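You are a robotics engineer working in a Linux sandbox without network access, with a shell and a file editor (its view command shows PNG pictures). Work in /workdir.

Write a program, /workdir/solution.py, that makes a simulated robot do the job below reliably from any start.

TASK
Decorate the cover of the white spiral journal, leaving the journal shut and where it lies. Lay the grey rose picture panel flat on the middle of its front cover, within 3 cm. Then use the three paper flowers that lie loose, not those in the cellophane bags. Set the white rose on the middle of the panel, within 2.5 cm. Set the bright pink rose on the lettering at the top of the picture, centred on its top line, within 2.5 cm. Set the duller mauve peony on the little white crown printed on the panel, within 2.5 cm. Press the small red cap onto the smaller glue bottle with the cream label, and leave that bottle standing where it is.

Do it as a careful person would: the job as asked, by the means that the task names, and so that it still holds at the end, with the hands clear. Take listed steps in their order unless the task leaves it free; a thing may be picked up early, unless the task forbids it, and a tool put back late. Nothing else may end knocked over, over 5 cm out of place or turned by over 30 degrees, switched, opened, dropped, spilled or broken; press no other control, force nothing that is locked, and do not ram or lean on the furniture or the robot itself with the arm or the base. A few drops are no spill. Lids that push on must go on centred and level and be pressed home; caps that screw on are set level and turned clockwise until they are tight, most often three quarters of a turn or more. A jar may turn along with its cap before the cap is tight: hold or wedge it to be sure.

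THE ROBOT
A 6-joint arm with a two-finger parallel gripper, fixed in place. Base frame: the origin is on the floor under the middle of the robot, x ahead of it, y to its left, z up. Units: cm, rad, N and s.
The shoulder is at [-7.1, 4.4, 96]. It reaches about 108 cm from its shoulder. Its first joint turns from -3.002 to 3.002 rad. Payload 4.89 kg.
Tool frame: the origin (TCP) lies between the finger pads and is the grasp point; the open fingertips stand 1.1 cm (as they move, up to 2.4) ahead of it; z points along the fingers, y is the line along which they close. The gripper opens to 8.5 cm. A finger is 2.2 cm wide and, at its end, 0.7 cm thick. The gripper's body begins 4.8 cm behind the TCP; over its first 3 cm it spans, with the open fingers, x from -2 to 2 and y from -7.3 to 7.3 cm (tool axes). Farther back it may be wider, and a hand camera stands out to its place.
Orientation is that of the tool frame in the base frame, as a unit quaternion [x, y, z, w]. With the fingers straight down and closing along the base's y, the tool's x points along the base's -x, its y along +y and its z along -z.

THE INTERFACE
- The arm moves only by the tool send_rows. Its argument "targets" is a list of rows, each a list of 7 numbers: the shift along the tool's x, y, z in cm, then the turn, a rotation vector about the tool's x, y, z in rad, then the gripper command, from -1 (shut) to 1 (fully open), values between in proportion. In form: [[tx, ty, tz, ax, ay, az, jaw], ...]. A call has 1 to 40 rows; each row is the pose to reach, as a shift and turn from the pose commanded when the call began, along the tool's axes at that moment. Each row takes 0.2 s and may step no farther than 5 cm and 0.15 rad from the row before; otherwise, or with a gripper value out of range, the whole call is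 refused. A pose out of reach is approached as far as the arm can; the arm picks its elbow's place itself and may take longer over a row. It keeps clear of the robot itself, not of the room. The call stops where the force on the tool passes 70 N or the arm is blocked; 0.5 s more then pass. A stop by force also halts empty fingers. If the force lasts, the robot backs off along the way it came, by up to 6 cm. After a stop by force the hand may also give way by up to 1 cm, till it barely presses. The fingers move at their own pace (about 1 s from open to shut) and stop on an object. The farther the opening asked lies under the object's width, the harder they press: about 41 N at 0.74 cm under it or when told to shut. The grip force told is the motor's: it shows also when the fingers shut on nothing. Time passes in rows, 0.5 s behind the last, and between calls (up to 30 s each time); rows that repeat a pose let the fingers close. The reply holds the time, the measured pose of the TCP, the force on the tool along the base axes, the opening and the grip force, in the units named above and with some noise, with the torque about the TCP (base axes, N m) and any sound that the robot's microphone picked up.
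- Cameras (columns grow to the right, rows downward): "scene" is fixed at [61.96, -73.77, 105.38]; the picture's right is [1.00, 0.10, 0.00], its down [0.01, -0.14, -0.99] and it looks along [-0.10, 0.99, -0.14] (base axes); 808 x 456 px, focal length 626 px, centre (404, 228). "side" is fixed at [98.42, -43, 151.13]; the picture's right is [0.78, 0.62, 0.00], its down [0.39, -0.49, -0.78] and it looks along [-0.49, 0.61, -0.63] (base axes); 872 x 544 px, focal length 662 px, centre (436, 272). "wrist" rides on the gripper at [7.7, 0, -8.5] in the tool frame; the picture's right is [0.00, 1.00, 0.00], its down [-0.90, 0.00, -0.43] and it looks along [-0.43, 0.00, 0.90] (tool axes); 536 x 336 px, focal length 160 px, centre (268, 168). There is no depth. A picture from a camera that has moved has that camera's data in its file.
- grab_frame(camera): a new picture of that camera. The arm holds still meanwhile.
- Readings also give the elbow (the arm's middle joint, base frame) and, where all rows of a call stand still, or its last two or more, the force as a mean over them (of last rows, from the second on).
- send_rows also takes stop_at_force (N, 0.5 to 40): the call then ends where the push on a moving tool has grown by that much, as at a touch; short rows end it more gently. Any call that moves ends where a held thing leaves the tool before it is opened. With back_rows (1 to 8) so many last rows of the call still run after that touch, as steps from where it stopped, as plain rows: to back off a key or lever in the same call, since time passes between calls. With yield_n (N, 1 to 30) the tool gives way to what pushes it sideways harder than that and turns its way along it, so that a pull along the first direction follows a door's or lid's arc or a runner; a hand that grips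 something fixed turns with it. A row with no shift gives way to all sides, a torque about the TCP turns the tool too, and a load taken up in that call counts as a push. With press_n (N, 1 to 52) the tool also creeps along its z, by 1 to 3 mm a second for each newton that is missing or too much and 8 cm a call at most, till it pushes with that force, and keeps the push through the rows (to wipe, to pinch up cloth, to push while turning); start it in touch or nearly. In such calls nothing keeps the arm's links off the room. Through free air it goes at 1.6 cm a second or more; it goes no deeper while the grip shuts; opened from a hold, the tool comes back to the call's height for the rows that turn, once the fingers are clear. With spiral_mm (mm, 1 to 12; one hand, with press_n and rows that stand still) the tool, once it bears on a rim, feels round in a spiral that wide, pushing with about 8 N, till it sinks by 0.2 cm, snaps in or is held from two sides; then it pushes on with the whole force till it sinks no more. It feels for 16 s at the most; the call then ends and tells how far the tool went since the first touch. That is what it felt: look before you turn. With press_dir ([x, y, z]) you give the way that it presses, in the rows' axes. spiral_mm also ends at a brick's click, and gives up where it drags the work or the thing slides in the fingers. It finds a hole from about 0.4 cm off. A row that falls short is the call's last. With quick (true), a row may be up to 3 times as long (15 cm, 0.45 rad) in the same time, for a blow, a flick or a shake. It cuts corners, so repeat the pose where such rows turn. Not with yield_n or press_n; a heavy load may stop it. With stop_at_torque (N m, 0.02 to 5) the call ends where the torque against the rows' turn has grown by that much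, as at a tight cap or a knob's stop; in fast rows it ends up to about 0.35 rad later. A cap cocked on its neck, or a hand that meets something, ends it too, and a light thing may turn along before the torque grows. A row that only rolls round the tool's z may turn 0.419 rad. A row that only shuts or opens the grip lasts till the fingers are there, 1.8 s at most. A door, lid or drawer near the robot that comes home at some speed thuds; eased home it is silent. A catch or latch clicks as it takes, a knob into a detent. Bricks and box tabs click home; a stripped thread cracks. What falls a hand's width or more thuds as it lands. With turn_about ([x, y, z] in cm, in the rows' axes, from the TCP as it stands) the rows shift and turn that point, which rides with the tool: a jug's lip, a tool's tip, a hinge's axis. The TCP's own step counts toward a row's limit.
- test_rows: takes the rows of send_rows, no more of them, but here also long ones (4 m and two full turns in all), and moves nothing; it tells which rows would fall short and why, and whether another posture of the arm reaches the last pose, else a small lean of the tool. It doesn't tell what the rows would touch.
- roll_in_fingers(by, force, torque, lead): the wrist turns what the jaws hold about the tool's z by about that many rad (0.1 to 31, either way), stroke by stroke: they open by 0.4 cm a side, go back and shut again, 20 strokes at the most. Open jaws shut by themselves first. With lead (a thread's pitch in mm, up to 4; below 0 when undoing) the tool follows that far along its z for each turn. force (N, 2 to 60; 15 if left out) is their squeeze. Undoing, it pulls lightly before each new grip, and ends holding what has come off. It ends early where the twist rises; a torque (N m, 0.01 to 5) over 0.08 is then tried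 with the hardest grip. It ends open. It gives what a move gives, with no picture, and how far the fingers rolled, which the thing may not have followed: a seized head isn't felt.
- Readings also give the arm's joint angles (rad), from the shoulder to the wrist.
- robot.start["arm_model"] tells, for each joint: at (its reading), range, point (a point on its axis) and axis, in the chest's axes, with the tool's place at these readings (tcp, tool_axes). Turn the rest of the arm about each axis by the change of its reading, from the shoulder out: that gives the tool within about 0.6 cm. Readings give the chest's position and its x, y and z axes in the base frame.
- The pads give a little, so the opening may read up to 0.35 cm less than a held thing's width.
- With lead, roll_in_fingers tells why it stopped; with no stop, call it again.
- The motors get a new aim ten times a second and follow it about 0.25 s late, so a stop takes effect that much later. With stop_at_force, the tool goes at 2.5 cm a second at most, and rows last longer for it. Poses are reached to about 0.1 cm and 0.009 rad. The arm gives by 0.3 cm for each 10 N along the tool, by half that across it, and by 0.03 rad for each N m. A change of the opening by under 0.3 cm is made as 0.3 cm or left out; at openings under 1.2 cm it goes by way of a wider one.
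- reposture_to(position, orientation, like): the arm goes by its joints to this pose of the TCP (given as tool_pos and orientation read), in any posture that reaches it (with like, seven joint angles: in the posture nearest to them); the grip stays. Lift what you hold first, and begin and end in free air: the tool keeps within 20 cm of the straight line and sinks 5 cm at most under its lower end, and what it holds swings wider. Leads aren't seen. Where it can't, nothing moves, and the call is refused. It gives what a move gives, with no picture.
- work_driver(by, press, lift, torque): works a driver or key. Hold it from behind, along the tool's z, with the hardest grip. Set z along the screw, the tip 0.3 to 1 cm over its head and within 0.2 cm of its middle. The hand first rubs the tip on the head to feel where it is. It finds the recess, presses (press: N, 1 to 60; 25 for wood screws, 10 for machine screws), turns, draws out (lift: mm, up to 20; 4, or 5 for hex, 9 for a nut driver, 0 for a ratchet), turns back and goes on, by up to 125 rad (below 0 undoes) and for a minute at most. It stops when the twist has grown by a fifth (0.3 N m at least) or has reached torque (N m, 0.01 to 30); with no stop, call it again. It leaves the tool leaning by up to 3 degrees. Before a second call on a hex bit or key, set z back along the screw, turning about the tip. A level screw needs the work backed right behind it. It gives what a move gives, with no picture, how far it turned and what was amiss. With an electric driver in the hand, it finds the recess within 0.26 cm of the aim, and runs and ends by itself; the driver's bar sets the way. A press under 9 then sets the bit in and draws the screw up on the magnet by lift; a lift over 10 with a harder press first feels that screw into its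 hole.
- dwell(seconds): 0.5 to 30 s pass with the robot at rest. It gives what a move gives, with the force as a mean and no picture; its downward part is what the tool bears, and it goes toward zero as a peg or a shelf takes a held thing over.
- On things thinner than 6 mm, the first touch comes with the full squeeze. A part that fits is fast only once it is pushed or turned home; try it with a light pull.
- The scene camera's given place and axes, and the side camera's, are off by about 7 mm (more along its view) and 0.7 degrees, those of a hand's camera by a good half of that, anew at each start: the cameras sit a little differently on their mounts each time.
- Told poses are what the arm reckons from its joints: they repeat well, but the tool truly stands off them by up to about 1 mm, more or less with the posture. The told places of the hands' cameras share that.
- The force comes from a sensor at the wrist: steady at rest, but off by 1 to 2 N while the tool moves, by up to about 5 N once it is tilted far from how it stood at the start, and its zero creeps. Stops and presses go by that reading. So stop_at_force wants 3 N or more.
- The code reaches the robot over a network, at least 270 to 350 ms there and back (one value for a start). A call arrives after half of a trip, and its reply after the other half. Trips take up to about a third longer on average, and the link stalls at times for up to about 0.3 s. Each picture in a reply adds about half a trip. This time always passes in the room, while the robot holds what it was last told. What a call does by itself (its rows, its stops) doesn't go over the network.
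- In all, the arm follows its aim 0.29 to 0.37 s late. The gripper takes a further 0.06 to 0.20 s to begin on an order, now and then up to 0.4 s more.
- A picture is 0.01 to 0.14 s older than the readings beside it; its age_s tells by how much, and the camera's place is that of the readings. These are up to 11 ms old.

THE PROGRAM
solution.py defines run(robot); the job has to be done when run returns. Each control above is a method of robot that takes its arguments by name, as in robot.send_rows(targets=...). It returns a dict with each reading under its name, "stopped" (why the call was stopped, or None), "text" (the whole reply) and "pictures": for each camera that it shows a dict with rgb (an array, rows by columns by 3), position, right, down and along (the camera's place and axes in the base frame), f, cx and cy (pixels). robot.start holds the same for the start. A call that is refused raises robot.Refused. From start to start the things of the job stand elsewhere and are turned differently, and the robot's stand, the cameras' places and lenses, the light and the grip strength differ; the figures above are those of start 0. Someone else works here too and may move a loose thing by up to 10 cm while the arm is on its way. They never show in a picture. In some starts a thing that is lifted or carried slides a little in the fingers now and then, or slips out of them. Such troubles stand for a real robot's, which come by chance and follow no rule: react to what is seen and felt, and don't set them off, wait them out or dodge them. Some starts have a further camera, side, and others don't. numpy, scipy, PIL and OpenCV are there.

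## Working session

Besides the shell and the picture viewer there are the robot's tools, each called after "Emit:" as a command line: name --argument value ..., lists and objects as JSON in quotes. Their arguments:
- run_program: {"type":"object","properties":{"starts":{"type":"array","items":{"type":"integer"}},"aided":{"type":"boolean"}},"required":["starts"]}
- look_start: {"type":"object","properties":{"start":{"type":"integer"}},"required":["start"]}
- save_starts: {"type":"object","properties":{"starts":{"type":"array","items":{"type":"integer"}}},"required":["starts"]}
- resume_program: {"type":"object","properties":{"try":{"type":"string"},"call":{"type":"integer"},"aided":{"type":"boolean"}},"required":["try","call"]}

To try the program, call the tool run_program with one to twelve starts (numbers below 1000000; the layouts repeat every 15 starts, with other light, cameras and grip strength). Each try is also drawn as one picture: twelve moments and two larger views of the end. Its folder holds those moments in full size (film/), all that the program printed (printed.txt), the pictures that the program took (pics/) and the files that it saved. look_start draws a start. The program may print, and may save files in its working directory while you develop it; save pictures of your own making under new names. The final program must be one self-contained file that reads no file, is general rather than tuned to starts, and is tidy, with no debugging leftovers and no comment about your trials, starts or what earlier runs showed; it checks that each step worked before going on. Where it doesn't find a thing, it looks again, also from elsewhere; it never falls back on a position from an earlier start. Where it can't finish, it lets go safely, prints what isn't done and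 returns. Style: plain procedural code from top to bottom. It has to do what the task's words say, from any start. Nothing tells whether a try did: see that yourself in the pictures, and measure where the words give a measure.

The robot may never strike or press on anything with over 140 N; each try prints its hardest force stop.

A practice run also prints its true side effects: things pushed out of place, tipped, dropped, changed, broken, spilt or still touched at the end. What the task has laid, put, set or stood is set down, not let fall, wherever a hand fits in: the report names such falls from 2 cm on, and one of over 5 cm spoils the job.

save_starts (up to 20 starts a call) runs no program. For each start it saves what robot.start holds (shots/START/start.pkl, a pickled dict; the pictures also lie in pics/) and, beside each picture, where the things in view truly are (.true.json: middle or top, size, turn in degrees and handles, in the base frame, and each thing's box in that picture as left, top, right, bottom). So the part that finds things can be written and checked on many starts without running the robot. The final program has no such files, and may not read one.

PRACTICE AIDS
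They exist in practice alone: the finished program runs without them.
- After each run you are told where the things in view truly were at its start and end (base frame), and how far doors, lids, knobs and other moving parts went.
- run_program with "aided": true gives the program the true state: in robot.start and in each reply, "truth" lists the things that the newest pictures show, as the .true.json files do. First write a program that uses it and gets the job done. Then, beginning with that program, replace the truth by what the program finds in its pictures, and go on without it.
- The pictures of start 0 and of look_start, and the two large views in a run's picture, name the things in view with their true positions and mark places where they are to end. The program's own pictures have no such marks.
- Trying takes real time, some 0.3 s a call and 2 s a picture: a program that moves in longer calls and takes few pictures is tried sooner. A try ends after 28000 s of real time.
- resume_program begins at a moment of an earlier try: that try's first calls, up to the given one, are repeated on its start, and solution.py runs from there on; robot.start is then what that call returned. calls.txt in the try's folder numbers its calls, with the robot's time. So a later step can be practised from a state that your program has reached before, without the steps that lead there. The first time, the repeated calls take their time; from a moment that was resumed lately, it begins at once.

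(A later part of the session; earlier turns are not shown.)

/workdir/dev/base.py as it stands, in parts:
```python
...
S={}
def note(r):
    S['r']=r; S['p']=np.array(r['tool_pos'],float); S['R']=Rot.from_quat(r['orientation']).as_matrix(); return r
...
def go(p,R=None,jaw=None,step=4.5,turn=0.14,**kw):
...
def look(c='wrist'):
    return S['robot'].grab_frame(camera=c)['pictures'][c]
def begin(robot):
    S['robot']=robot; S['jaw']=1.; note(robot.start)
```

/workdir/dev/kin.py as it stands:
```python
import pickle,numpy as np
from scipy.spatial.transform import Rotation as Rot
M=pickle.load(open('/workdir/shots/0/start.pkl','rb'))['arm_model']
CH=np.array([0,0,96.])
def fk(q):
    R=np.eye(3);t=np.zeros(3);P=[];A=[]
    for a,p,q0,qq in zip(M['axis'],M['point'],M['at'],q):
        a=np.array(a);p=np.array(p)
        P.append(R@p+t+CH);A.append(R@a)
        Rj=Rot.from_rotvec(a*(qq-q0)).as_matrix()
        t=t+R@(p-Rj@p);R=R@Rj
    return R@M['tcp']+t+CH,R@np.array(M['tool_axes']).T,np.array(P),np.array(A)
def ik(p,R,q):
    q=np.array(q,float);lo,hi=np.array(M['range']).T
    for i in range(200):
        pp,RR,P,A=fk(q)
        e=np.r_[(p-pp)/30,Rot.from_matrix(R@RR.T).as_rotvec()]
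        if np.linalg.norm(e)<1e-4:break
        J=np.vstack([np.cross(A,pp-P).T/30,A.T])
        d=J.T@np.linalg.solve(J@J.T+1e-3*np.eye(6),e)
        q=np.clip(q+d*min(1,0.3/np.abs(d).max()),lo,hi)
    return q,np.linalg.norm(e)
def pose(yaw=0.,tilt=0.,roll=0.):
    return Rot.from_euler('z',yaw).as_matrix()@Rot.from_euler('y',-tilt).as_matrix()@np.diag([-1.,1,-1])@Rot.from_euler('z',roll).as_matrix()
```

```bash
cd /workdir; python3 -c "
import sys; sys.path.insert(0,'dev')
from kin import *
np.set_printoptions(precision=2,suppress=True)
for h in (0,15,30,45):
  for roll in (1.571,-1.571):
    for p in ([20,45,75],[25,62,75]):
      q,e=ik(np.array(p),pose(np.radians(h),np.pi/2,roll),[1.3,.8,0,2,1.2,-2.3,-roll]); P=fk(q)[2]
      print(h,roll,p,q,round(e,3),P[3],P[4],P[5])
for h in (0,15,30,45):
  for roll in (1.571,-1.571):
      q,e=ik(np.array([89,21,83]),Rot.from_euler('y',0.52).as_matrix()@pose(np.radians(h),np.pi/2,roll),[0,.8,0,1,0,-1.5,-roll]); P=fk(q)[2]
      print(h,roll,q,round(e,3),P[3],P[4],P[5])
for p in ([30,55,77],[50,55,77],[25,55,100],[60,40,78]):
      q,e=ik(np.array(p),pose(0),[0.8,.8,0,1,-1,-1.5,3]); P=fk(q)[2]
      print(p,q,round(e,3),P[3],P[4],P[5])
      q,e=ik(np.array(p),pose(np.pi),[0.8,.8,0,1,-1,-1.5,0]); P=fk(q)[2]
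      print(p,q,round(e,3),P[3],P[4],P[5])
"
```

```text
0 1.571 [20, 45, 75] [ 1.5   0.89  0.    1.96  1.29 -2.97 -1.57] 0.136 [  7.57  33.1  122.62] [ 8.34 44.11 85.01] [-4.34 44.98 85.01]
0 1.571 [25, 62, 75] [ 1.44  1.07  0.    1.43  0.93 -2.97 -1.57] 0.053 [ 10.25  37.04 116.4 ] [13.37 60.31 85.01] [ 0.78 61.99 85.01]
0 -1.571 [20, 45, 75] [ 1.5   0.89  0.    1.96  1.29 -2.97  1.57] 0.136 [  7.57  33.1  122.61] [ 8.34 44.12 85.  ] [-4.34 44.99 85.  ]
0 -1.571 [25, 62, 75] [ 1.44  1.07  0.    1.43  0.93 -2.97  1.57] 0.053 [ 10.25  37.05 116.39] [13.37 60.32 85.  ] [ 0.78 62.   85.  ]
15 1.571 [20, 45, 75] [ 1.47  0.86  0.    2.15  1.43 -2.77 -1.57] 0.0 [  8.68  32.01 123.83] [ 9.26 37.4  85.01] [-3.38 38.73 85.01]
15 1.571 [25, 62, 75] [ 1.41  0.99  0.    1.65  1.07 -2.72 -1.57] 0.0 [ 11.09  35.11 119.4 ] [14.16 53.66 85.01] [ 1.62 55.73 85.01]
15 -1.571 [20, 45, 75] [ 1.47  0.86  0.    2.15  1.43 -2.77  1.57] 0.0 [  8.68  32.01 123.82] [ 9.25 37.41 85.01] [-3.38 38.74 85.01]
15 -1.571 [25, 62, 75] [ 1.41  0.99  0.    1.65  1.07 -2.72  1.57] 0.0 [ 11.08  35.12 119.39] [14.15 53.67 85.  ] [ 1.62 55.74 85.  ]
30 1.571 [20, 45, 75] [ 1.37  0.85  0.    2.32  1.6  -2.42 -1.57] 0.0 [ 11.67  31.29 124.19] [11.49 30.35 85.01] [-0.96 32.89 85.01]
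30 1.571 [25, 62, 75] [ 1.34  0.93  0.    1.85  1.2  -2.39 -1.57] 0.0 [ 13.14  33.2  121.56] [16.4  46.97 85.01] [ 4.04 49.89 85.01]
30 -1.571 [20, 45, 75] [ 1.37  0.85  0.    2.32  1.6  -2.42  1.57] 0.0 [ 11.67  31.3  124.19] [11.48 30.36 85.  ] [-0.96 32.9  85.  ]
30 -1.571 [25, 62, 75] [ 1.34  0.93  0.    1.85  1.2  -2.39  1.57] 0.0 [ 13.13  33.2  121.56] [16.4  46.98 85.01] [ 4.04 49.9  85.01]
45 1.571 [20, 45, 75] [ 1.18  0.87  0.    2.47  1.77 -1.97 -1.57] 0.0 [ 17.6   30.33 123.42] [14.65 23.09 85.01] [ 2.89 27.88 85.01]
45 1.571 [25, 62, 75] [ 1.23  0.88  0.    2.    1.31 -2.01 -1.57] 0.0 [ 16.46  31.19 122.91] [19.84 40.59 85.01] [ 7.89 44.88 85.01]
45 -1.571 [20, 45, 75] [ 1.18  0.87  0.    2.47  1.77 -1.97  1.57] 0.0 [ 17.59  30.34 123.41] [14.65 23.1  85.  ] [ 2.88 27.89 85.  ]
45 -1.571 [25, 62, 75] [ 1.23  0.89  0.    2.    1.31 -2.01  1.57] 0.0 [ 16.45  31.19 122.91] [19.84 40.6  85.  ] [ 7.88 44.89 85.  ]
0 1.571 [ 0.12  0.93  0.    1.11 -0.06 -1.68 -1.51] 0.0 [ 39.75   4.79 121.38] [ 74.48   8.98 103.69] [ 72.96  21.6  103.7 ]
0 -1.571 [ 0.12  0.93  0.    1.11 -0.06 -1.68  1.63] 0.0 [ 39.76   4.8  121.37] [ 74.48   8.99 103.69] [ 72.96  21.6  103.69]
15 1.571 [ 0.02  0.91  0.    1.16 -0.02 -1.33 -1.56] 0.0 [ 39.53   1.41 122.08] [ 73.93   2.14 103.31] [ 73.66  14.84 103.31]
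15 -1.571 [ 0.02  0.91  0.    1.16 -0.02 -1.33  1.58] 0.0 [ 39.53   1.42 122.08] [ 73.93   2.15 103.31] [ 73.66  14.85 103.31]
30 1.571 [-0.07  0.95  0.    1.11 -0.05 -0.99 -1.61] 0.0 [ 40.64  -1.72 120.56] [ 75.07  -4.14 101.99] [ 75.96   8.53 101.99]
30 -1.571 [-0.07  0.95  0.    1.11 -0.05 -0.99  1.53] 0.0 [ 40.64  -1.72 120.56] [ 75.07  -4.13 101.99] [ 75.96   8.54 101.99]
45 1.571 [-0.14  1.07  0.    0.95 -0.16 -0.67 -1.68] 0.0 [ 42.94  -4.52 116.53] [78.   -9.49 99.74] [79.78  3.09 99.74]
45 -1.571 [-0.14  1.07  0.    0.95 -0.16 -0.67  1.46] 0.0 [ 42.93  -4.52 116.54] [78.   -9.49 99.74] [79.78  3.09 99.74]
[30, 55, 77] [ 0.93  0.95  0.    1.15 -1.05 -1.57  3.05] 1.021 [ 25.98  28.17 120.77] [ 46.19  55.47 101.21] [ 35.97  63.03 101.21]
[30, 55, 77] [ 0.93  0.95  0.    1.14 -1.05 -1.57  0.93] 0.0 [ 25.96  28.19 120.77] [ 46.16  55.49 101.2 ] [ 35.94  63.04 101.2 ]
[50, 55, 77] [ 0.78  1.47  0.    0.03 -1.15 -1.79  3.05] 1.061 [ 35.57  30.25 100.13] [ 63.38  57.76 102.59] [ 54.44  66.79 102.59]
[50, 55, 77] [ 0.7   1.27  0.    0.46 -1.15 -1.57  0.7 ] 0.338 [ 36.5   26.86 108.42] [ 65.97  51.9  102.03] [ 57.74  61.58 102.03]
[25, 55, 100] [ 1.24  1.19  0.    0.03 -1.15 -2.17  3.05] 1.625 [ 18.24  37.51 111.8 ] [ 30.32  72.34 125.1 ] [ 18.31  76.5  125.1 ]
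[25, 55, 100] [ 1.01  0.71  0.    0.92 -1.15 -1.57  1.01] 0.476 [ 20.26  23.8  128.19] [ 41.21  56.85 125.86] [ 30.48  63.65 125.86]
[60, 40, 78] [ 0.45  1.14  0.    0.72 -1.15 -1.61  3.05] 0.563 [ 40.54  17.45 113.57] [ 74.37  33.76 102.35] [ 68.84  45.2  102.35]
[60, 40, 78] [ 0.44  1.13  0.    0.74 -1.15 -1.57  0.44] 0.155 [ 40.57  16.92 114.03] [ 74.48  32.74 102.37] [ 69.1   44.25 102.37]
```

```bash
cd /workdir; cat >> dev/base.py <<'E'
def T(name):
    for t in S['robot'].grab_frame(camera='side')['truth']+S['r'].get('truth',[]):
        if t['name'].startswith(name):
            print('   truth',{k:v for k,v in t.items() if k not in('box','size')}); return t
def jaw(w): return w/4.25-1
def rx(a): return Rot.from_euler('x',a).as_matrix()
def ry(a): return Rot.from_euler('y',a).as_matrix()
def rz(a): return Rot.from_euler('z',a).as_matrix()
def grip(w,n=1):
    S['jaw']=jaw(w); r=note(S['robot'].send_rows(targets=[[0,0,0,0,0,0,S['jaw']]]*n))
    print('grip',w,'->',r['tool_pos'],'F',r['contact_force'],'w',r['gripper_width'],r['grip_force'],r['stopped']); return r
def repost(p,R,like):
    r=note(S['robot'].reposture_to(position=[float(x) for x in p],orientation=[float(x) for x in Rot.from_matrix(R).as_quat()],like=like))
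    print('repost',r['tool_pos'],r['joint angles'],r['stopped'],r['t']); return r
E
cat > dev/e2.py <<'E'
def run(robot):
    begin(robot)
    edge=23.0
    c=np.array(T('rose picture')['centre'])
    go([c[0]+2,c[1],90],pose(),jaw(4))
    c=np.array(T('rose picture')['centre'])
    go([c[0]+2,c[1],78.5],pose(),jaw(4))
    r=go([c[0]+2,c[1],76],stop_at_force=4); print(r['text'])
    dx=edge+7-4.5-c[0]
    r=go(S['p']+[dx,0,0],step=1.0,press_n=4); print(r['text'])
    go(S['p']+[0,0,8]); look()
    c=np.array(T('rose picture')['centre'])
    h=np.radians(20); u=np.array([np.cos(h),np.sin(h),0])
    R=pose(h,np.pi/2,)@rz(np.pi/2)
    tip=np.array([edge-1.0,c[1],75.15]); g=tip-2.4*u
    go([25,55,105],pose())
    repost(g-6*u+[0,0,25],R,[1.4,.6,0,1.8,0.9,-2.6,-1.57]); look('side')
    go(g-6*u,R,jaw(3)); look(); look('side')
    go(g,R,step=2); look()
    grip(0); look(); T('rose picture')
    go(g+[0,0,3],R,step=1); T('rose picture'); look()
    a=np.radians(25)
    off=np.array([c[0],c[1],75.15])-g
    R2=ry(a)@R
    def at(cen,a): return np.array(cen)-ry(a)@off
    go(at([35,c[1],85],a),R2,step=2,turn=0.08); T('rose picture'); look()
    j=np.array(T('front of')['top'])
    go(at([75,50,84],a),R2,step=3); T('rose picture')
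    go(at([j[0],j[1],83],a),R2,step=3); T('rose picture'); look()
    p=at([j[0]+0.6,j[1],77.2+7*np.sin(a)],a)
    go(p,R2,step=1); T('rose picture'); look()
    for w in (1,2,3,4,5,6,7): grip(w)
    T('rose picture'); look()
    go(p+[0,0,-3],R2,step=0.5,stop_at_force=3); T('rose picture'); 
    go(S['p']+[0,0,0.3],R2)
    go(S['p']+[-6,0,0],R2,step=0.5); T('rose picture'); look()
    go(S['p']+[-5,0,15],R2)
    go([60,30,105],R2)
    repost([60,30,105],pose(),[0.3,0.3,0,1.5,1.8,1.57,0.3])
    go([88,26,95],pose(0.2,0.1)); look()
E
cat dev/base.py dev/e2.py > solution.py
```

```text
(no output)
```

Emit:
run_program --starts '[0]' --aided true

```text
start 0: the program crashed; ended at 16 s after 11 calls; force stops 0; side effects: panel on the floor; panel was dropped, not set down; rose picture panel was let fall 74 cm into its place; picture: runs/004_start0/film.png
truly, at the start (base frame, cm): rose picture panel middle [37.4, 58.8, 75.1], turned -90.0 degrees; front of the white journal top [91.0, 26.2, 77.0], turned -90.0 degrees; full-blown white paper rose middle [77.9, 42.5, 76.0], turned -90.0 degrees; full-blown pink paper rose middle [78.7, 45.8, 76.0], turned -90.0 degrees; back of the picture panel, along its top edge top [42.8, 58.8, 75.0], turned 90.0 degrees; paper peony middle [58.5, 41.4, 76.0], turned -90.0 degrees; lower right corner of the picture panel top [33.8, 56.0, 75.1], turned -90.0 degrees; paper glue bottle middle [34.7, 12.8, 80.6], turned 157.0 degrees
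truly, at the end (base frame, cm): rose picture panel middle [35.6, 56.8, 0.1], turned -111.0 degrees; front of the white journal top [91.0, 26.2, 77.0], turned -90.0 degrees; full-blown white paper rose middle [77.9, 42.5, 76.0], turned -90.0 degrees; full-blown pink paper rose middle [78.7, 45.8, 76.0], turned -90.0 degrees; back of the picture panel, along its top edge top [30.5, 58.7, 0.1], turned 69.0 degrees; paper peony middle [58.5, 41.4, 76.0], turned -90.0 degrees; paper glue bottle middle [34.7, 12.8, 80.6], turned 157.0 degrees; white card offcut middle [52.5, 63.0, 75.0], its own corners [[52.2, 68.0, 75.0], [51.5, 58.1, 75.0], [52.9, 58.0, 75.0], [53.6, 67.9, 75.0]], 100% lying open; black card offcut middle [56.5, 62.0, 75.0], its own corners [[54.5, 67.1, 75.0], [56.8, 56.5, 75.0], [58.5, 56.9, 75.0], [56.3, 67.5, 75.0]], 100% lying open
truly, parts that move: brown journal cover turns from 0 (shut) to 180 (open) degrees: -0 at the start, -0 to -0 on the way, -0 at the end; first chipboard page of the brown journal turns from 0 (shut) to 180 (open) degrees: -0 at the start, -0 to -0 on the way, -0 at the end; second chipboard page of the brown journal turns from 0 (shut) to 180 (open) degrees: -0 at the start, -0 to -0 on the way, -0 at the end; third chipboard page of the brown journal turns from 0 (shut) to 180 (open) degrees: -0 at the start, -0 to -0 on the way, -0 at the end; fourth chipboard page of the brown journal turns from 0 (shut) to 180 (open) degrees: -0 at the start, -0 to -0 on the way, -0 at the end; fifth chipboard page of the brown journal turns from 0 (shut) to 180 (open) degrees: -0 at the start, -0 to -0 on the way, -0 at the end; sixth chipboard page of the brown journal turns from 0 (shut) to 180 (open) degrees: -0 at the start,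 -0 to -0 on the way, -0 at the end
.853]
t: 7.0
tool_pos: [39.44, 58.77, 77.19]
orientation: [0.0, 1.0, 0.0, 0.0]
contact_force: [0.4, 0.5, 1.0]
moment: [-0.07, -0.02, 0.02]
gripper_width: 4.03
grip_force: 0.1
joint angles: [0.853, 0.71, 0.0, 1.614, 2.323, 1.571, 0.853]
elbow: [23.71, 21.28, 128.2]
joints allow a turn about the tool's z of: [2.094, -3.84]
chest position: [0.01, -0.01, 96.0]
chest axes: [[1.0, 0.0, 0.0], [0.0, 1.0, 0.0], [0.0, 0.0, 1.0]]
stopped in row 1: the force on the tool changed by as much as was asked; the commanded pose now lies on the row's line, as far along as the tool got
go [27.54 58.77 77.19] -> [27.54, 58.74, 77.33] F [1.9, -0.2, 3.6] w 4.03 0.5 None q [1.005, 0.623, 0.0, 1.78, 2.403, 1.574, 1.004]
t: 10.5
tool_pos: [27.54, 58.74, 77.33]
orientation: [-0.001, 1.0, -0.001, 0.002]
contact_force: [1.9, -0.2, 3.6]
moment: [-0.09, 0.04, 0.06]
gripper_width: 4.03
grip_force: 0.5
joint angles: [1.005, 0.623, 0.0, 1.78, 2.403, 1.574, 1.004]
elbow: [18.7, 21.29, 130.51]
joints allow a turn about the tool's z of: [1.92, -4.014]
chest position: [0.01, -0.02, 96.0]
chest axes: [[1.0, 0.0, 0.0], [0.0, 1.0, 0.0001], [0.0, -0.0001, 1.0]]
go [27.54 58.74 85.33] -> [27.51, 58.74, 85.26] F [-0.2, 0.6, -0.4] w 4.03 0.0 None q [1.004, 0.492, 0.0, 1.74, 2.234, 1.573, 1.004]
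   truth {'name': 'rose picture panel', 'centre': [35.6, 56.8, 0.1], 'yaw': -111.0, 'tilt': 180, 'foot_top_z': [0.0, 0.1]}
go [ 25  55 105] -> [24.99, 55.04, 104.99] F [-0.2, 0.2, 0.3] w 4.03 0.0 None q [1.007, 0.201, 0.0, 1.588, 1.785, 1.571, 1.007]
Traceback (most recent call last):
  File "solution.py", line 56, in run
    repost(g-6*u+[0,0,25],R,[1.4,.6,0,1.8,0.9,-2.6,-1.57]); look('side')
    ~~~~~~^^^^^^^^^^^^^^^^^^^^^^^^^^^^^^^^^^^^^^^^^^^^^^^^
  File "solution.py", line 38, in repost
    r=note(S['robot'].reposture_to(position=[float(x) for x in p],orientation=[float(x) for x in Rot.from_matrix(R).as_quat()],like=like))
           ~~~~~~~~~~~~~~~~~~~~~~~^^^^^^^^^^^^^^^^^^^^^^^^^^^^^^^^^^^^^^^^^^^^^^^^^^^^^^^^^^^^^^^^^^^^^^^^^^^^^^^^^^^^^^^^^^^^^^^^^^^^^^^
Refused: it found no way there; nothing moved
```

```bash
cd /workdir; grep -E "^go|truth" runs/004_start0/printed.txt | cut -c1-200; ls runs/004_start0/film; cat runs/004_start0/calls.txt
```

```text
   truth {'name': 'rose picture panel', 'centre': [37.4, 58.8, 75.1], 'yaw': -90.0, 'tilt': 0, 'foot_top_z': [75.0, 75.1]}
go [39.4 58.8 90. ] -> [39.42, 58.8, 89.96] F [-0.4, 0.1, 0.2] w 4.03 0.1 None q [0.853, 0.536, 0.0, 1.522, 2.056, 1.569, 0.853]
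   truth {'name': 'rose picture panel', 'centre': [37.4, 58.8, 75.1], 'yaw': -90.0, 'tilt': 0, 'foot_top_z': [75.0, 75.1]}
go [39.4 58.8 78.5] -> [39.42, 58.85, 78.54] F [-0.2, 0.2, 0.3] w 4.03 0.2 None q [0.855, 0.689, 0.0, 1.607, 2.297, 1.571, 0.855]
go [39.4 58.8 76. ] -> [39.44, 58.77, 77.19] F [0.4, 0.5, 1.0] w 4.03 0.1 stopped in row 1: the force on the tool changed by as much as was asked; the commanded pose now lies on the row's line, as far
go [27.54 58.77 77.19] -> [27.54, 58.74, 77.33] F [1.9, -0.2, 3.6] w 4.03 0.5 None q [1.005, 0.623, 0.0, 1.78, 2.403, 1.574, 1.004]
go [27.54 58.74 85.33] -> [27.51, 58.74, 85.26] F [-0.2, 0.6, -0.4] w 4.03 0.0 None q [1.004, 0.492, 0.0, 1.74, 2.234, 1.573, 1.004]
   truth {'name': 'rose picture panel', 'centre': [35.6, 56.8, 0.1], 'yaw': -111.0, 'tilt': 180, 'foot_top_z': [0.0, 0.1]}
go [ 25  55 105] -> [24.99, 55.04, 104.99] F [-0.2, 0.2, 0.3] w 4.03 0.0 None q [1.007, 0.201, 0.0, 1.588, 1.785, 1.571, 1.007]
00_0s.png
01_0s.png
02_5s.png
03_5s.png
04_5s.png
05_10s.png
06_10s.png
07_16s.png
08_16s.png
09_16s.png
10_16s.png
11_16s.png
1 0.2 s grab_frame
2 2.9 s send_rows
3 3.2 s grab_frame
4 5.1 s send_rows
5 7.0 s send_rows
6 10.5 s send_rows
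7 12.0 s send_rows
8 12.3 s grab_frame
9 12.9 s grab_frame
10 15.1 s send_rows
```

View /workdir/runs/004_start0/film.png

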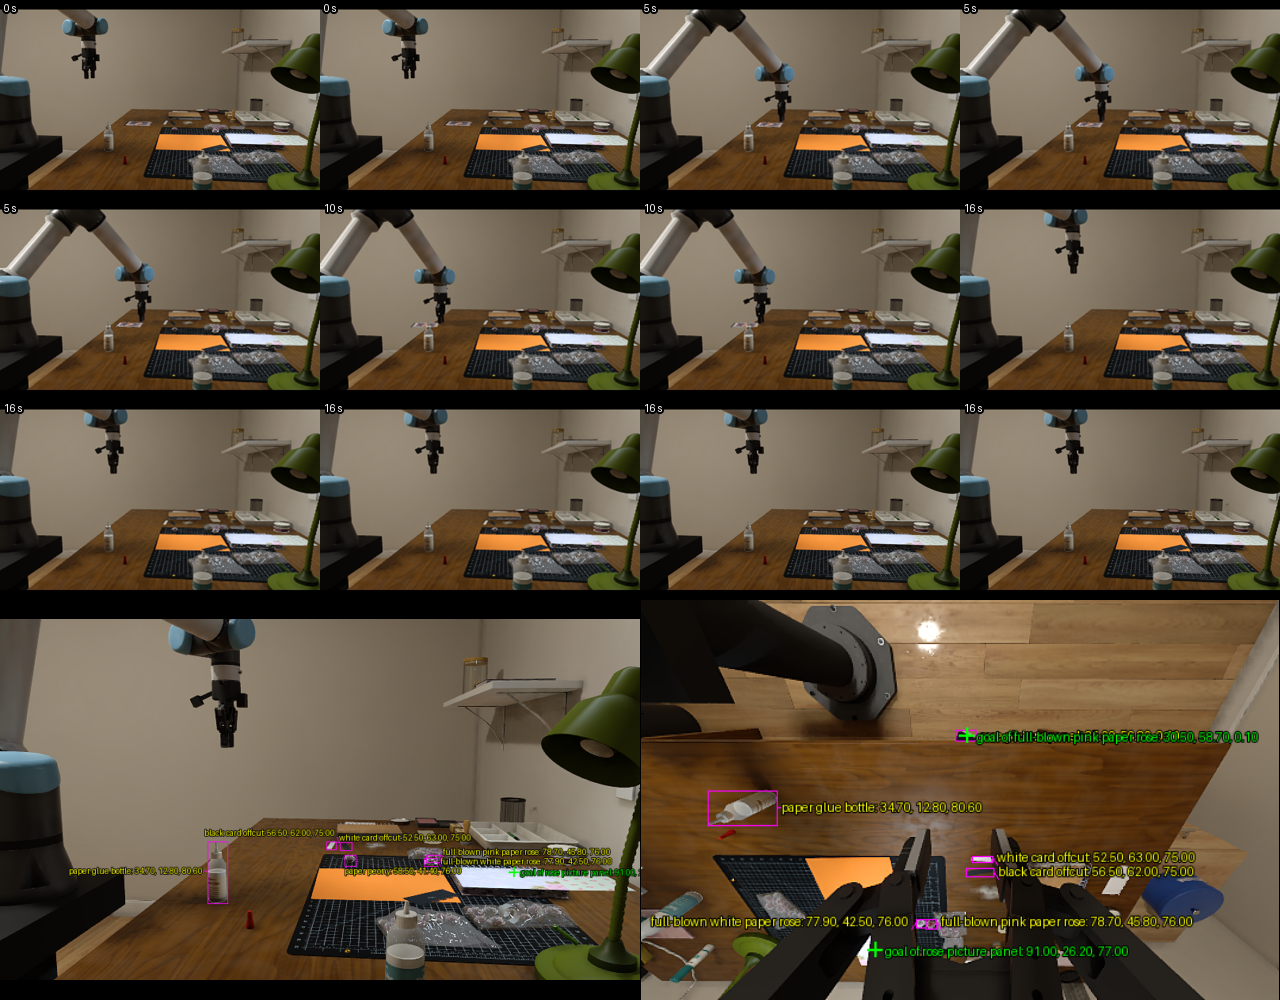

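```bash
cd /workdir; cat > dev/e3.py <<'E'
def run(robot):
    begin(robot); S['jaw']=jaw(4)
    T('rose picture'); look()
    for k in range(4):
        go(S['p']+[0,0,0.1]); T('rose picture')
    look()
E
cat dev/base.py dev/e3.py > solution.py
```

```text
(no output)
```

Emit:
resume_program --try "runs/004_start0" --call 6 --aided true

```text
start 0: the program ran to its end; ended at 20 s after 11 calls; force stops 0; side effects: panel is still touched; picture: runs/005_start0/film.png
truly, at the start (base frame, cm): rose picture panel middle [37.4, 58.8, 75.1], turned -90.0 degrees; front of the white journal top [91.0, 26.2, 77.0], turned -90.0 degrees; full-blown white paper rose middle [77.9, 42.5, 76.0], turned -90.0 degrees; full-blown pink paper rose middle [78.7, 45.8, 76.0], turned -90.0 degrees; back of the picture panel, along its top edge top [42.8, 58.8, 75.0], turned 90.0 degrees; paper peony middle [58.5, 41.4, 76.0], turned -90.0 degrees; lower right corner of the picture panel top [33.8, 56.0, 75.1], turned -90.0 degrees; paper glue bottle middle [34.7, 12.8, 80.6], turned 157.0 degrees
truly, at the end (base frame, cm): rose picture panel middle [20.3, 53.1, 74.9], turned -81.0 degrees; front of the white journal top [91.0, 26.2, 77.0], turned -90.0 degrees; full-blown white paper rose middle [77.9, 42.5, 76.0], turned -90.0 degrees; full-blown pink paper rose middle [78.7, 45.8, 76.0], turned -90.0 degrees; back of the picture panel, along its top edge top [25.6, 53.9, 75.2], turned 99.0 degrees; paper peony middle [58.5, 41.4, 76.0], turned -90.0 degrees; lower right corner of the picture panel top [17.1, 49.7, 74.7], turned -81.0 degrees; paper glue bottle middle [34.7, 12.8, 80.6], turned 157.0 degrees; white card offcut middle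 [52.5, 63.0, 75.0], its own corners [[52.2, 68.0, 75.0], [51.5, 58.1, 75.0], [52.9, 58.0, 75.0], [53.6, 67.9, 75.0]], 100% lying open; black card offcut middle [56.5, 62.0, 75.0], its own corners [[54.5, 67.1, 75.0], [56.8, 56.5, 75.0], [58.5, 56.9, 75.0], [56.3, 67.5, 75.0]], 100% lying open; brown journal cover middle [63.0, 80.0, 76.7], turned to -0.0 degrees (shut 0.0, open 180.0); first chipboard page of the brown journal middle [63.0, 80.2, 76.5], turned to -0.0 degrees (shut 0.0, open 180.0); second chipboard page of the brown journal middle [63.0, 80.2, 76.2], turned to -0.0 degrees (shut 0.0, open 180.0); fourth chipboard page of the brown journal middle [63.0, 80.2, 75.8], turned to -0.0 degrees (shut 0.0, open 180.0); third chipboard page of the brown journal middle [63.0, 80.2, 76.0], turned to -0.0 degrees (shut 0.0, open 180.0); fifth chipboard page of the brown journal middle [63.0, 80.2, 75.6], turned to -0.0 degrees (shut 0.0, open 180.0)
truly, parts that move: brown journal cover turns from 0 (shut) to 180 (open) degrees: -0 at the start, -0 to -0 on the way, -0 at the end; first chipboard page of the brown journal turns from 0 (shut) to 180 (open) degrees: -0 at the start, -0 to -0 on the way, -0 at the end; second chipboard page of the brown journal turns from 0 (shut) to 180 (open) degrees: -0 at the start, -0 to -0 on the way, -0 at the end; third chipboard page of the brown journal turns from 0 (shut) to 180 (open) degrees: -0 at the start, -0 to -0 on the way, -0 at the end; fourth chipboard page of the brown journal turns from 0 (shut) to 180 (open) degrees: -0 at the start, -0 to -0 on the way, -0 at the end; fifth chipboard page of the brown journal turns from 0 (shut) to 180 (open) degrees: -0 at the start, -0 to -0 on the way, -0 at the end
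   truth {'name': 'rose picture panel', 'centre': [20.3, 53.1, 75.1], 'yaw': -81.0, 'tilt': 0, 'foot_top_z': [75.0, 75.2]}
go [27.55 58.76 77.42] -> [27.48, 58.73, 77.33] F [-0.1, 0.0, 1.6] w 4.03 0.4 None q [1.005, 0.621, 0.0, 1.784, 2.403, 1.573, 1.005]
   truth {'name': 'rose picture panel', 'centre': [20.3, 53.1, 75.1], 'yaw': -81.0, 'tilt': 0, 'foot_top_z': [75.0, 75.1]}
go [27.48 58.73 77.43] -> [27.49, 58.75, 77.43] F [0.5, 0.1, 0.4] w 4.03 0.0 None q [1.005, 0.62, 0.0, 1.784, 2.405, 1.573, 1.005]
   truth {'name': 'rose picture panel', 'centre': [20.3, 53.1, 75.0], 'yaw': -81.0, 'tilt': 1, 'foot_top_z': [74.8, 75.2]}
go [27.49 58.75 77.53] -> [27.51, 58.75, 77.51] F [-0.1, -0.4, -0.1] w 4.03 0.0 None q [1.005, 0.618, 0.0, 1.784, 2.403, 1.573, 1.005]
   truth {'name': 'rose picture panel', 'centre': [20.3, 53.1, 75.0], 'yaw': -81.0, 'tilt': 2, 'foot_top_z': [74.6, 75.4]}
go [27.51 58.75 77.61] -> [27.5, 58.73, 77.63] F [-0.3, 0.2, -0.2] w 4.03 0.1 None q [1.005, 0.616, 0.0, 1.784, 2.402, 1.573, 1.005]
   truth {'name': 'rose picture panel', 'centre': [20.3, 53.1, 74.9], 'yaw': -81.0, 'tilt': 4, 'foot_top_z': [74.3, 75.5]}
```

```bash
cd /workdir; cat > dev/e3.py <<'E'
def run(robot):
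    begin(robot); S['jaw']=jaw(4)
    T('rose picture'); look()
E
cat dev/base.py dev/e3.py > solution.py
```

```text
(no output)
```

Emit:
resume_program --try "runs/004_start0" --call 4 --aided true

```text
start 0: the program ran to its end; ended at 6 s after 2 calls; force stops 0; side effects: none; picture: runs/006_start0/film.png
truly, at the start (base frame, cm): rose picture panel middle [37.4, 58.8, 75.1], turned -90.0 degrees; front of the white journal top [91.0, 26.2, 77.0], turned -90.0 degrees; full-blown white paper rose middle [77.9, 42.5, 76.0], turned -90.0 degrees; full-blown pink paper rose middle [78.7, 45.8, 76.0], turned -90.0 degrees; back of the picture panel, along its top edge top [42.8, 58.8, 75.0], turned 90.0 degrees; paper peony middle [58.5, 41.4, 76.0], turned -90.0 degrees; lower right corner of the picture panel top [33.8, 56.0, 75.1], turned -90.0 degrees; paper glue bottle middle [34.7, 12.8, 80.6], turned 157.0 degrees
truly, at the end (base frame, cm): rose picture panel middle [30.8, 53.6, 75.1], turned -90.0 degrees; front of the white journal top [91.0, 26.2, 77.0], turned -90.0 degrees; full-blown white paper rose middle [77.9, 42.5, 76.0], turned -90.0 degrees; full-blown pink paper rose middle [78.7, 45.8, 76.0], turned -90.0 degrees; back of the picture panel, along its top edge top [36.1, 53.6, 75.0], turned 90.0 degrees; paper peony middle [58.5, 41.4, 76.0], turned -90.0 degrees; lower right corner of the picture panel top [27.2, 50.8, 75.1], turned -90.0 degrees; paper glue bottle middle [34.7, 12.8, 80.6], turned 157.0 degrees; white card offcut middle [52.5, 63.0, 75.0], its own corners [[52.2, 68.0, 75.0], [51.5, 58.1, 75.0], [52.9, 58.0, 75.0], [53.6, 67.9, 75.0]], 100% lying open; black card offcut middle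 [56.5, 62.0, 75.0], its own corners [[54.5, 67.1, 75.0], [56.8, 56.5, 75.0], [58.5, 56.9, 75.0], [56.3, 67.5, 75.0]], 100% lying open; brown journal cover middle [63.0, 80.0, 76.7], turned to -0.0 degrees (shut 0.0, open 180.0); first chipboard page of the brown journal middle [63.0, 80.2, 76.5], turned to -0.0 degrees (shut 0.0, open 180.0); second chipboard page of the brown journal middle [63.0, 80.2, 76.2], turned to -0.0 degrees (shut 0.0, open 180.0); fourth chipboard page of the brown journal middle [63.0, 80.2, 75.8], turned to -0.0 degrees (shut 0.0, open 180.0); third chipboard page of the brown journal middle [63.0, 80.2, 76.0], turned to -0.0 degrees (shut 0.0, open 180.0); fifth chipboard page of the brown journal middle [63.0, 80.2, 75.6], turned to -0.0 degrees (shut 0.0, open 180.0)
truly, parts that move: brown journal cover turns from 0 (shut) to 180 (open) degrees: -0 at the start, -0 to -0 on the way, -0 at the end; first chipboard page of the brown journal turns from 0 (shut) to 180 (open) degrees: -0 at the start, -0 to -0 on the way, -0 at the end; second chipboard page of the brown journal turns from 0 (shut) to 180 (open) degrees: -0 at the start, -0 to -0 on the way, -0 at the end; third chipboard page of the brown journal turns from 0 (shut) to 180 (open) degrees: -0 at the start, -0 to -0 on the way, -0 at the end; fourth chipboard page of the brown journal turns from 0 (shut) to 180 (open) degrees: -0 at the start, -0 to -0 on the way, -0 at the end; fifth chipboard page of the brown journal turns from 0 (shut) to 180 (open) degrees: -0 at the start, -0 to -0 on the way, -0 at the end
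   truth {'name': 'rose picture panel', 'centre': [30.8, 53.6, 75.1], 'yaw': -90.0, 'tilt': 0, 'foot_top_z': [75.0, 75.1]}
```

```bash
cd /workdir; python3 -c "
import sys; sys.path.insert(0,'dev')
from kin import *
np.set_printoptions(precision=2,suppress=True)
def dev(qa,qb):
    P=np.array([fk(qa+(qb-qa)*t)[0] for t in np.linspace(0,1,30)])
    u=P[-1]-P[0]; L=np.linalg.norm(u)+1e-9;u/=L
    s=np.clip((P-P[0])@u,0,L)
    return np.linalg.norm(P-P[0]-s[:,None]*u,axis=1).max(), min(P[0,2],P[-1,2])-P[:,2].min(),P[:,2].max()
for pa in ([40,40,100],[35,50,100],[50,30,100]):
  qa,e=ik(np.array(pa),pose(0),[0.6,.2,0,1.6,1.8,1.57,0.6])
  for pb,h in (([40,60,105],80),([45,55,105],70),([50,50,105],50),([40,55,105],20)):
    for roll in (1.571,-1.571):
      qb,e=ik(np.array(pb),pose(np.radians(h),np.radians(70),roll),[0.6,.3,0,1.6,0.3,-1,-roll])
      print(pa,pb,h,roll,qa,qb,round(e,3),np.array(dev(qa,qb)))
"
```

```text
[40, 40, 100] [40, 60, 105] 80 1.571 [0.61 0.1  0.   1.84 1.94 1.57 0.61] [ 0.61  0.34  0.    1.59 -0.11 -0.85 -1.9 ] 0.0 [ 20.04   0.92 113.56]
[40, 40, 100] [40, 60, 105] 80 -1.571 [0.61 0.1  0.   1.84 1.94 1.57 0.61] [ 0.61  0.34  0.    1.59 -0.11 -0.85  1.24] 0.0 [ 20.04   0.92 113.56]
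[40, 40, 100] [45, 55, 105] 70 1.571 [0.61 0.1  0.   1.84 1.94 1.57 0.61] [ 0.53  0.28  0.    1.67 -0.06 -0.92 -1.85] 0.0 [ 22.     0.89 113.87]
[40, 40, 100] [45, 55, 105] 70 -1.571 [0.61 0.1  0.   1.84 1.94 1.57 0.61] [ 0.53  0.28  0.    1.67 -0.06 -0.92  1.29] 0.0 [ 22.     0.89 113.87]
[40, 40, 100] [50, 50, 105] 50 1.571 [0.61 0.1  0.   1.84 1.94 1.57 0.61] [ 0.53  0.22  0.    1.74  0.02 -1.25 -1.69] 0.0 [ 25.49   0.76 115.6 ]
[40, 40, 100] [50, 50, 105] 50 -1.571 [0.61 0.1  0.   1.84 1.94 1.57 0.61] [ 0.53  0.22  0.    1.74  0.02 -1.25  1.45] 0.0 [ 25.49   0.76 115.61]
[40, 40, 100] [40, 55, 105] 20 1.571 [0.61 0.1  0.   1.84 1.94 1.57 0.61] [ 1.03  0.35  0.    1.58 -0.08 -2.21 -1.3 ] 0.0 [ 28.25   0.45 119.83]
[40, 40, 100] [40, 55, 105] 20 -1.571 [0.61 0.1  0.   1.84 1.94 1.57 0.61] [ 1.03  0.35  0.    1.58 -0.08 -2.21  1.84] 0.0 [ 28.25   0.45 119.83]
[35, 50, 100] [40, 60, 105] 80 1.571 [0.81 0.22 0.   1.69 1.92 1.57 0.81] [ 0.61  0.34  0.    1.59 -0.11 -0.85 -1.9 ] 0.0 [ 21.42   1.01 113.37]
[35, 50, 100] [40, 60, 105] 80 -1.571 [0.81 0.22 0.   1.69 1.92 1.57 0.81] [ 0.61  0.34  0.    1.59 -0.11 -0.85  1.24] 0.0 [ 21.43   1.01 113.37]
[35, 50, 100] [45, 55, 105] 70 1.571 [0.81 0.22 0.   1.69 1.92 1.57 0.81] [ 0.53  0.28  0.    1.67 -0.06 -0.92 -1.85] 0.0 [ 20.25   0.95 113.73]
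[35, 50, 100] [45, 55, 105] 70 -1.571 [0.81 0.22 0.   1.69 1.92 1.57 0.81] [ 0.53  0.28  0.    1.67 -0.06 -0.92  1.29] 0.0 [ 20.25   0.95 113.74]
[35, 50, 100] [50, 50, 105] 50 1.571 [0.81 0.22 0.   1.69 1.92 1.57 0.81] [ 0.53  0.22  0.    1.74  0.02 -1.25 -1.69] 0.0 [ 21.41   0.78 115.54]
[35, 50, 100] [50, 50, 105] 50 -1.571 [0.81 0.22 0.   1.69 1.92 1.57 0.81] [ 0.53  0.22  0.    1.74  0.02 -1.25  1.45] 0.0 [ 21.42   0.78 115.54]
[35, 50, 100] [40, 55, 105] 20 1.571 [0.81 0.22 0.   1.69 1.92 1.57 0.81] [ 1.03  0.35  0.    1.58 -0.08 -2.21 -1.3 ] 0.0 [ 33.7    0.48 119.59]
[35, 50, 100] [40, 55, 105] 20 -1.571 [0.81 0.22 0.   1.69 1.92 1.57 0.81] [ 1.03  0.35  0.    1.58 -0.08 -2.21  1.84] 0.0 [ 33.7    0.48 119.59]
[50, 30, 100] [40, 60, 105] 80 1.571 [0.34 0.12 0.   1.82 1.94 1.57 0.34] [ 0.61  0.34  0.    1.59 -0.11 -0.85 -1.9 ] 0.0 [ 14.59   0.94 113.53]
[50, 30, 100] [40, 60, 105] 80 -1.571 [0.34 0.12 0.   1.82 1.94 1.57 0.34] [ 0.61  0.34  0.    1.59 -0.11 -0.85  1.24] 0.0 [ 14.6    0.94 113.53]
[50, 30, 100] [45, 55, 105] 70 1.571 [0.34 0.12 0.   1.82 1.94 1.57 0.34] [ 0.53  0.28  0.    1.67 -0.06 -0.92 -1.85] 0.0 [ 16.28   0.9  113.84]
[50, 30, 100] [45, 55, 105] 70 -1.571 [0.34 0.12 0.   1.82 1.94 1.57 0.34] [ 0.53  0.28  0.    1.67 -0.06 -0.92  1.29] 0.0 [ 16.28   0.9  113.84]
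[50, 30, 100] [50, 50, 105] 50 1.571 [0.34 0.12 0.   1.82 1.94 1.57 0.34] [ 0.53  0.22  0.    1.74  0.02 -1.25 -1.69] 0.0 [ 20.04   0.76 115.59]
[50, 30, 100] [50, 50, 105] 50 -1.571 [0.34 0.12 0.   1.82 1.94 1.57 0.34] [ 0.53  0.22  0.    1.74  0.02 -1.25  1.45] 0.0 [ 20.04   0.76 115.59]
[50, 30, 100] [40, 55, 105] 20 1.571 [0.34 0.12 0.   1.82 1.94 1.57 0.34] [ 1.03  0.35  0.    1.58 -0.08 -2.21 -1.3 ] 0.0 [ 21.62   0.46 119.79]
[50, 30, 100] [40, 55, 105] 20 -1.571 [0.34 0.12 0.   1.82 1.94 1.57 0.34] [ 1.03  0.35  0.    1.58 -0.08 -2.21  1.84] 0.0 [ 21.63   0.46 119.79]
```

```bash
cd /workdir; cat > dev/e2.py <<'E'
def run(robot):
    begin(robot)
    edge=23.0
    for k in range(3):
        c=np.array(T('rose picture')['centre'])
        go([c[0]+2,c[1],78.5],pose(),jaw(4))
    r=go([c[0]+2,c[1],76],stop_at_force=4)
    dx=edge+7-4.5-c[0]
    r=go(S['p']+[dx,0,0],step=1.0,press_n=4); T('rose picture')
    go(S['p']+[0,0,8]); look()
    c=np.array(T('rose picture')['centre'])
    h=np.radians(20); u=np.array([np.cos(h),np.sin(h),0])
    R=pose(h,np.pi/2,)@rz(np.pi/2)
    tip=np.array([edge-1.0,c[1],75.15]); g=tip-2.4*u
    go([35,50,105],pose())
    A=[55,22,105]; B=[40,58,108]; RB=pose(np.radians(80),np.radians(70))@rz(np.pi/2)
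    go(A,pose())
    repost(B,RB,[0.6,.3,0,1.6,-0.1,-0.85,-1.9])
    go(g-6*u+[0,0,20],R,jaw(3))
    go(g-6*u,R,jaw(3)); look(); look('side')
    go(g,R,step=2); look()
    grip(0); look(); T('rose picture')
    go(g+[0,0,1],R,step=1); T('rose picture'); look()
    a=np.radians(25)
    off=np.array([c[0],c[1],75.15])-g
    R2=ry(a)@R
    def at(cen,a): return np.array(cen)-ry(a)@off
    go(at([c[0],c[1],81],a),R2,step=2,turn=0.08); T('rose picture'); look()
    j=np.array(T('front of')['top'])
    go(at([75,50,83],a),R2,step=3); T('rose picture')
    go(at([j[0],j[1],83],a),R2,step=3); T('rose picture'); look()
    p=at([j[0]+0.6,j[1],77.2+7*np.sin(a)],a)
    go(p,R2,step=1); T('rose picture'); look()
    for w in (1,2,3,4,5,6,7): grip(w)
    T('rose picture'); look()
    go(p+[0,0,-3],R2,step=0.5,stop_at_force=3); T('rose picture'); 
    go(S['p']+[0,0,0.3],R2)
    go(S['p']+[-6,0,0],R2,step=0.5); T('rose picture'); look()
    go(S['p']+[-5,0,15],R2)
    go(B,RB)
    repost(A,pose(),[0.2,0.1,0,1.7,1.8,1.57,0.2])
    go([88,26,95],pose(0.2,0.1)); look()
E
cat dev/base.py dev/e2.py > solution.py
```

```text
(no output)
```

Emit:
run_program --starts '[0]' --aided true

```text
start 0: the program ran to its end; ended at 87 s after 59 calls; force stops 0; side effects: panel on the floor; panel was dropped, not set down; picture: runs/007_start0/film.png
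truly, at the start (base frame, cm): rose picture panel middle [37.4, 58.8, 75.1], turned -90.0 degrees; front of the white journal top [91.0, 26.2, 77.0], turned -90.0 degrees; full-blown white paper rose middle [77.9, 42.5, 76.0], turned -90.0 degrees; full-blown pink paper rose middle [78.7, 45.8, 76.0], turned -90.0 degrees; back of the picture panel, along its top edge top [42.8, 58.8, 75.0], turned 90.0 degrees; paper peony middle [58.5, 41.4, 76.0], turned -90.0 degrees; lower right corner of the picture panel top [33.8, 56.0, 75.1], turned -90.0 degrees; paper glue bottle middle [34.7, 12.8, 80.6], turned 157.0 degrees
truly, at the end (base frame, cm): front of the white journal top [91.0, 26.2, 77.0], turned -90.0 degrees; full-blown white paper rose middle [77.9, 42.5, 76.0], turned -90.0 degrees; full-blown pink paper rose middle [78.7, 45.8, 76.0], turned -90.0 degrees; paper peony middle [58.5, 41.4, 76.0], turned -90.0 degrees; paper glue bottle middle [34.7, 12.8, 80.6], turned 157.0 degrees; white journal cover middle [91.0, 27.0, 76.9], turned to -0.0 degrees (shut 0.0, open 180.0); first chipboard page of the white journal middle [91.0, 27.2, 76.7], turned to -0.0 degrees (shut 0.0, open 180.0); second chipboard page of the white journal middle [91.0, 27.2, 76.5], turned to -0.0 degrees (shut 0.0, open 180.0); third chipboard page of the white journal middle [91.0, 27.2, 76.3], turned to -0.0 degrees (shut 0.0, open 180.0); fourth chipboard page of the white journal middle [91.0, 27.2, 76.2], turned to -0.0 degrees (shut 0.0, open 180.0); fifth chipboard page of the white journal middle [91.0, 27.2, 76.0], turned to -0.0 degrees (shut 0.0, open 180.0); sixth chipboard page of the white journal middle [91.0, 27.2, 75.8], turned to -0.0 degrees (shut 0.0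, open 180.0); seventh chipboard page of the white journal middle [91.0, 27.2, 75.7], turned to -0.0 degrees (shut 0.0, open 180.0); eighth chipboard page of the white journal middle [91.0, 27.2, 75.5], turned to -0.0 degrees (shut 0.0, open 180.0); white spiral journal middle [91.0, 28.0, 76.3], turned -90.0 degrees; craft mat middle [74.2, 20.9, 75.1], turned -90.0 degrees
truly, parts that move: brown journal cover turns from 0 (shut) to 180 (open) degrees: -0 at the start, -0 to -0 on the way, -0 at the end; first chipboard page of the brown journal turns from 0 (shut) to 180 (open) degrees: -0 at the start, -0 to -0 on the way, -0 at the end; second chipboard page of the brown journal turns from 0 (shut) to 180 (open) degrees: -0 at the start, -0 to -0 on the way, -0 at the end; fourth chipboard page of the brown journal turns from 0 (shut) to 180 (open) degrees: -0 at the start, -0 to -0 on the way, -0 at the end; third chipboard page of the brown journal turns from 0 (shut) to 180 (open) degrees: -0 at the start, -0 to -0 on the way, -0 at the end; fifth chipboard page of the brown journal turns from 0 (shut) to 180 (open) degrees: -0 at the start, -0 to -0 on the way, -0 at the end; white journal cover turns from 0 (shut) to 180 (open) degrees: -0 at the start, -0 to -0 on the way, -0 at the end; first chipboard page of the white journal turns from 0 (shut) to 180 (open) degrees: -0 at the start, -0 to -0 on the way, -0 at the end
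97, -1.726, -1.344]
   truth {'name': 'rose picture panel', 'centre': [41.2, 33.2, 0.1], 'yaw': 69.0, 'tilt': 0, 'foot_top_z': [0.0, 0.1]}
go [83.52 25.38 86.49] -> [83.5, 25.29, 86.52] F [-1.5, -2.0, 0.8] w 0.0 30.5 None q [0.063, 0.761, 0.0, 1.391, 0.152, -1.279, -1.543]
   truth {'name': 'rose picture panel', 'centre': [41.2, 33.2, 0.1], 'yaw': 69.0, 'tilt': 0, 'foot_top_z': [0.0, 0.1]}
go [84.12 25.38 83.65] -> [84.12, 25.38, 83.61] F [-0.9, -1.9, 0.8] w 0.0 30.4 None q [0.065, 0.81, 0.0, 1.389, 0.208, -1.281, -1.543]
   truth {'name': 'rose picture panel', 'centre': [41.2, 33.2, 0.1], 'yaw': 69.0, 'tilt': 0, 'foot_top_z': [0.0, 0.1]}
grip 1 -> [84.11, 25.37, 83.62] F [-0.8, -1.9, 0.6] w 1.0 0.1 None
grip 2 -> [84.11, 25.37, 83.62] F [-0.9, -1.7, 0.6] w 2.0 0.0 None
grip 3 -> [84.11, 25.37, 83.62] F [-1.0, -1.9, 0.5] w 3.0 0.0 None
grip 4 -> [84.11, 25.37, 83.62] F [-1.2, -1.7, 0.9] w 4.0 0.0 None
grip 5 -> [84.11, 25.37, 83.62] F [-0.9, -1.7, 0.8] w 5.0 0.1 None
grip 6 -> [84.11, 25.37, 83.62] F [-1.3, -1.4, 0.9] w 5.99 0.0 None
grip 7 -> [84.11, 25.37, 83.62] F [-0.7, -1.8, 1.0] w 6.99 0.2 None
   truth {'name': 'rose picture panel', 'centre': [41.2, 33.2, 0.1], 'yaw': 69.0, 'tilt': 0, 'foot_top_z': [0.0, 0.1]}
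go [84.12 25.38 80.65] -> [84.15, 25.36, 81.69] F [-0.7, -1.6, 1.9] w 6.96 0.1 stopped in row 6: the force on the tool changed by as much as was asked; the commanded pose now lies on the row's line, as far along as the tool got q [0.065, 0.84, 0.0, 1.391, 0.234, -1.281, -1.543]
   truth {'name': 'rose picture panel', 'centre': [41.2, 33.2, 0.1], 'yaw': 69.0, 'tilt': 0, 'foot_top_z': [0.0, 0.1]}
go [84.15 25.36 81.99] -> [84.12, 25.37, 81.97] F [-1.0, -2.1, 0.1] w 6.99 0.2 None q [0.063, 0.836, 0.0, 1.386, 0.22, -1.276, -1.536]
go [78.12 25.37 81.97] -> [78.09, 25.44, 81.96] F [-0.7, -1.9, 0.6] w 6.99 0.0 None q [0.073, 0.73, 0.0, 1.604, 0.34, -1.29, -1.541]
   truth {'name': 'rose picture panel', 'centre': [41.2, 33.2, 0.1], 'yaw': 69.0, 'tilt': 0, 'foot_top_z': [0.0, 0.1]}
go [73.09 25.44 96.96] -> [73.06, 25.43, 96.95] F [-0.8, -2.0, 0.5] w 6.99 0.1 None q [0.08, 0.424, 0.0, 1.655, 0.086, -1.297, -1.538]
go [ 40  58 108] -> [39.88, 57.84, 108.23] F [-1.8, -1.4, 0.8] w 6.99 0.0 None q [0.576, 0.281, 0.0, 1.588, -0.197, -0.81, -1.92]
repost [55.02, 21.96, 104.98] [0.166, 0.091, 0.0, 1.714, 1.805, 1.566, 0.169] None 84.0
go [88 26 95] -> [87.99, 26.04, 95.01] F [0.1, 0.2, -0.2] w 6.99 0.1 None q [0.152, 0.913, 0.0, 0.759, 1.772, 1.573, -0.052]
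```

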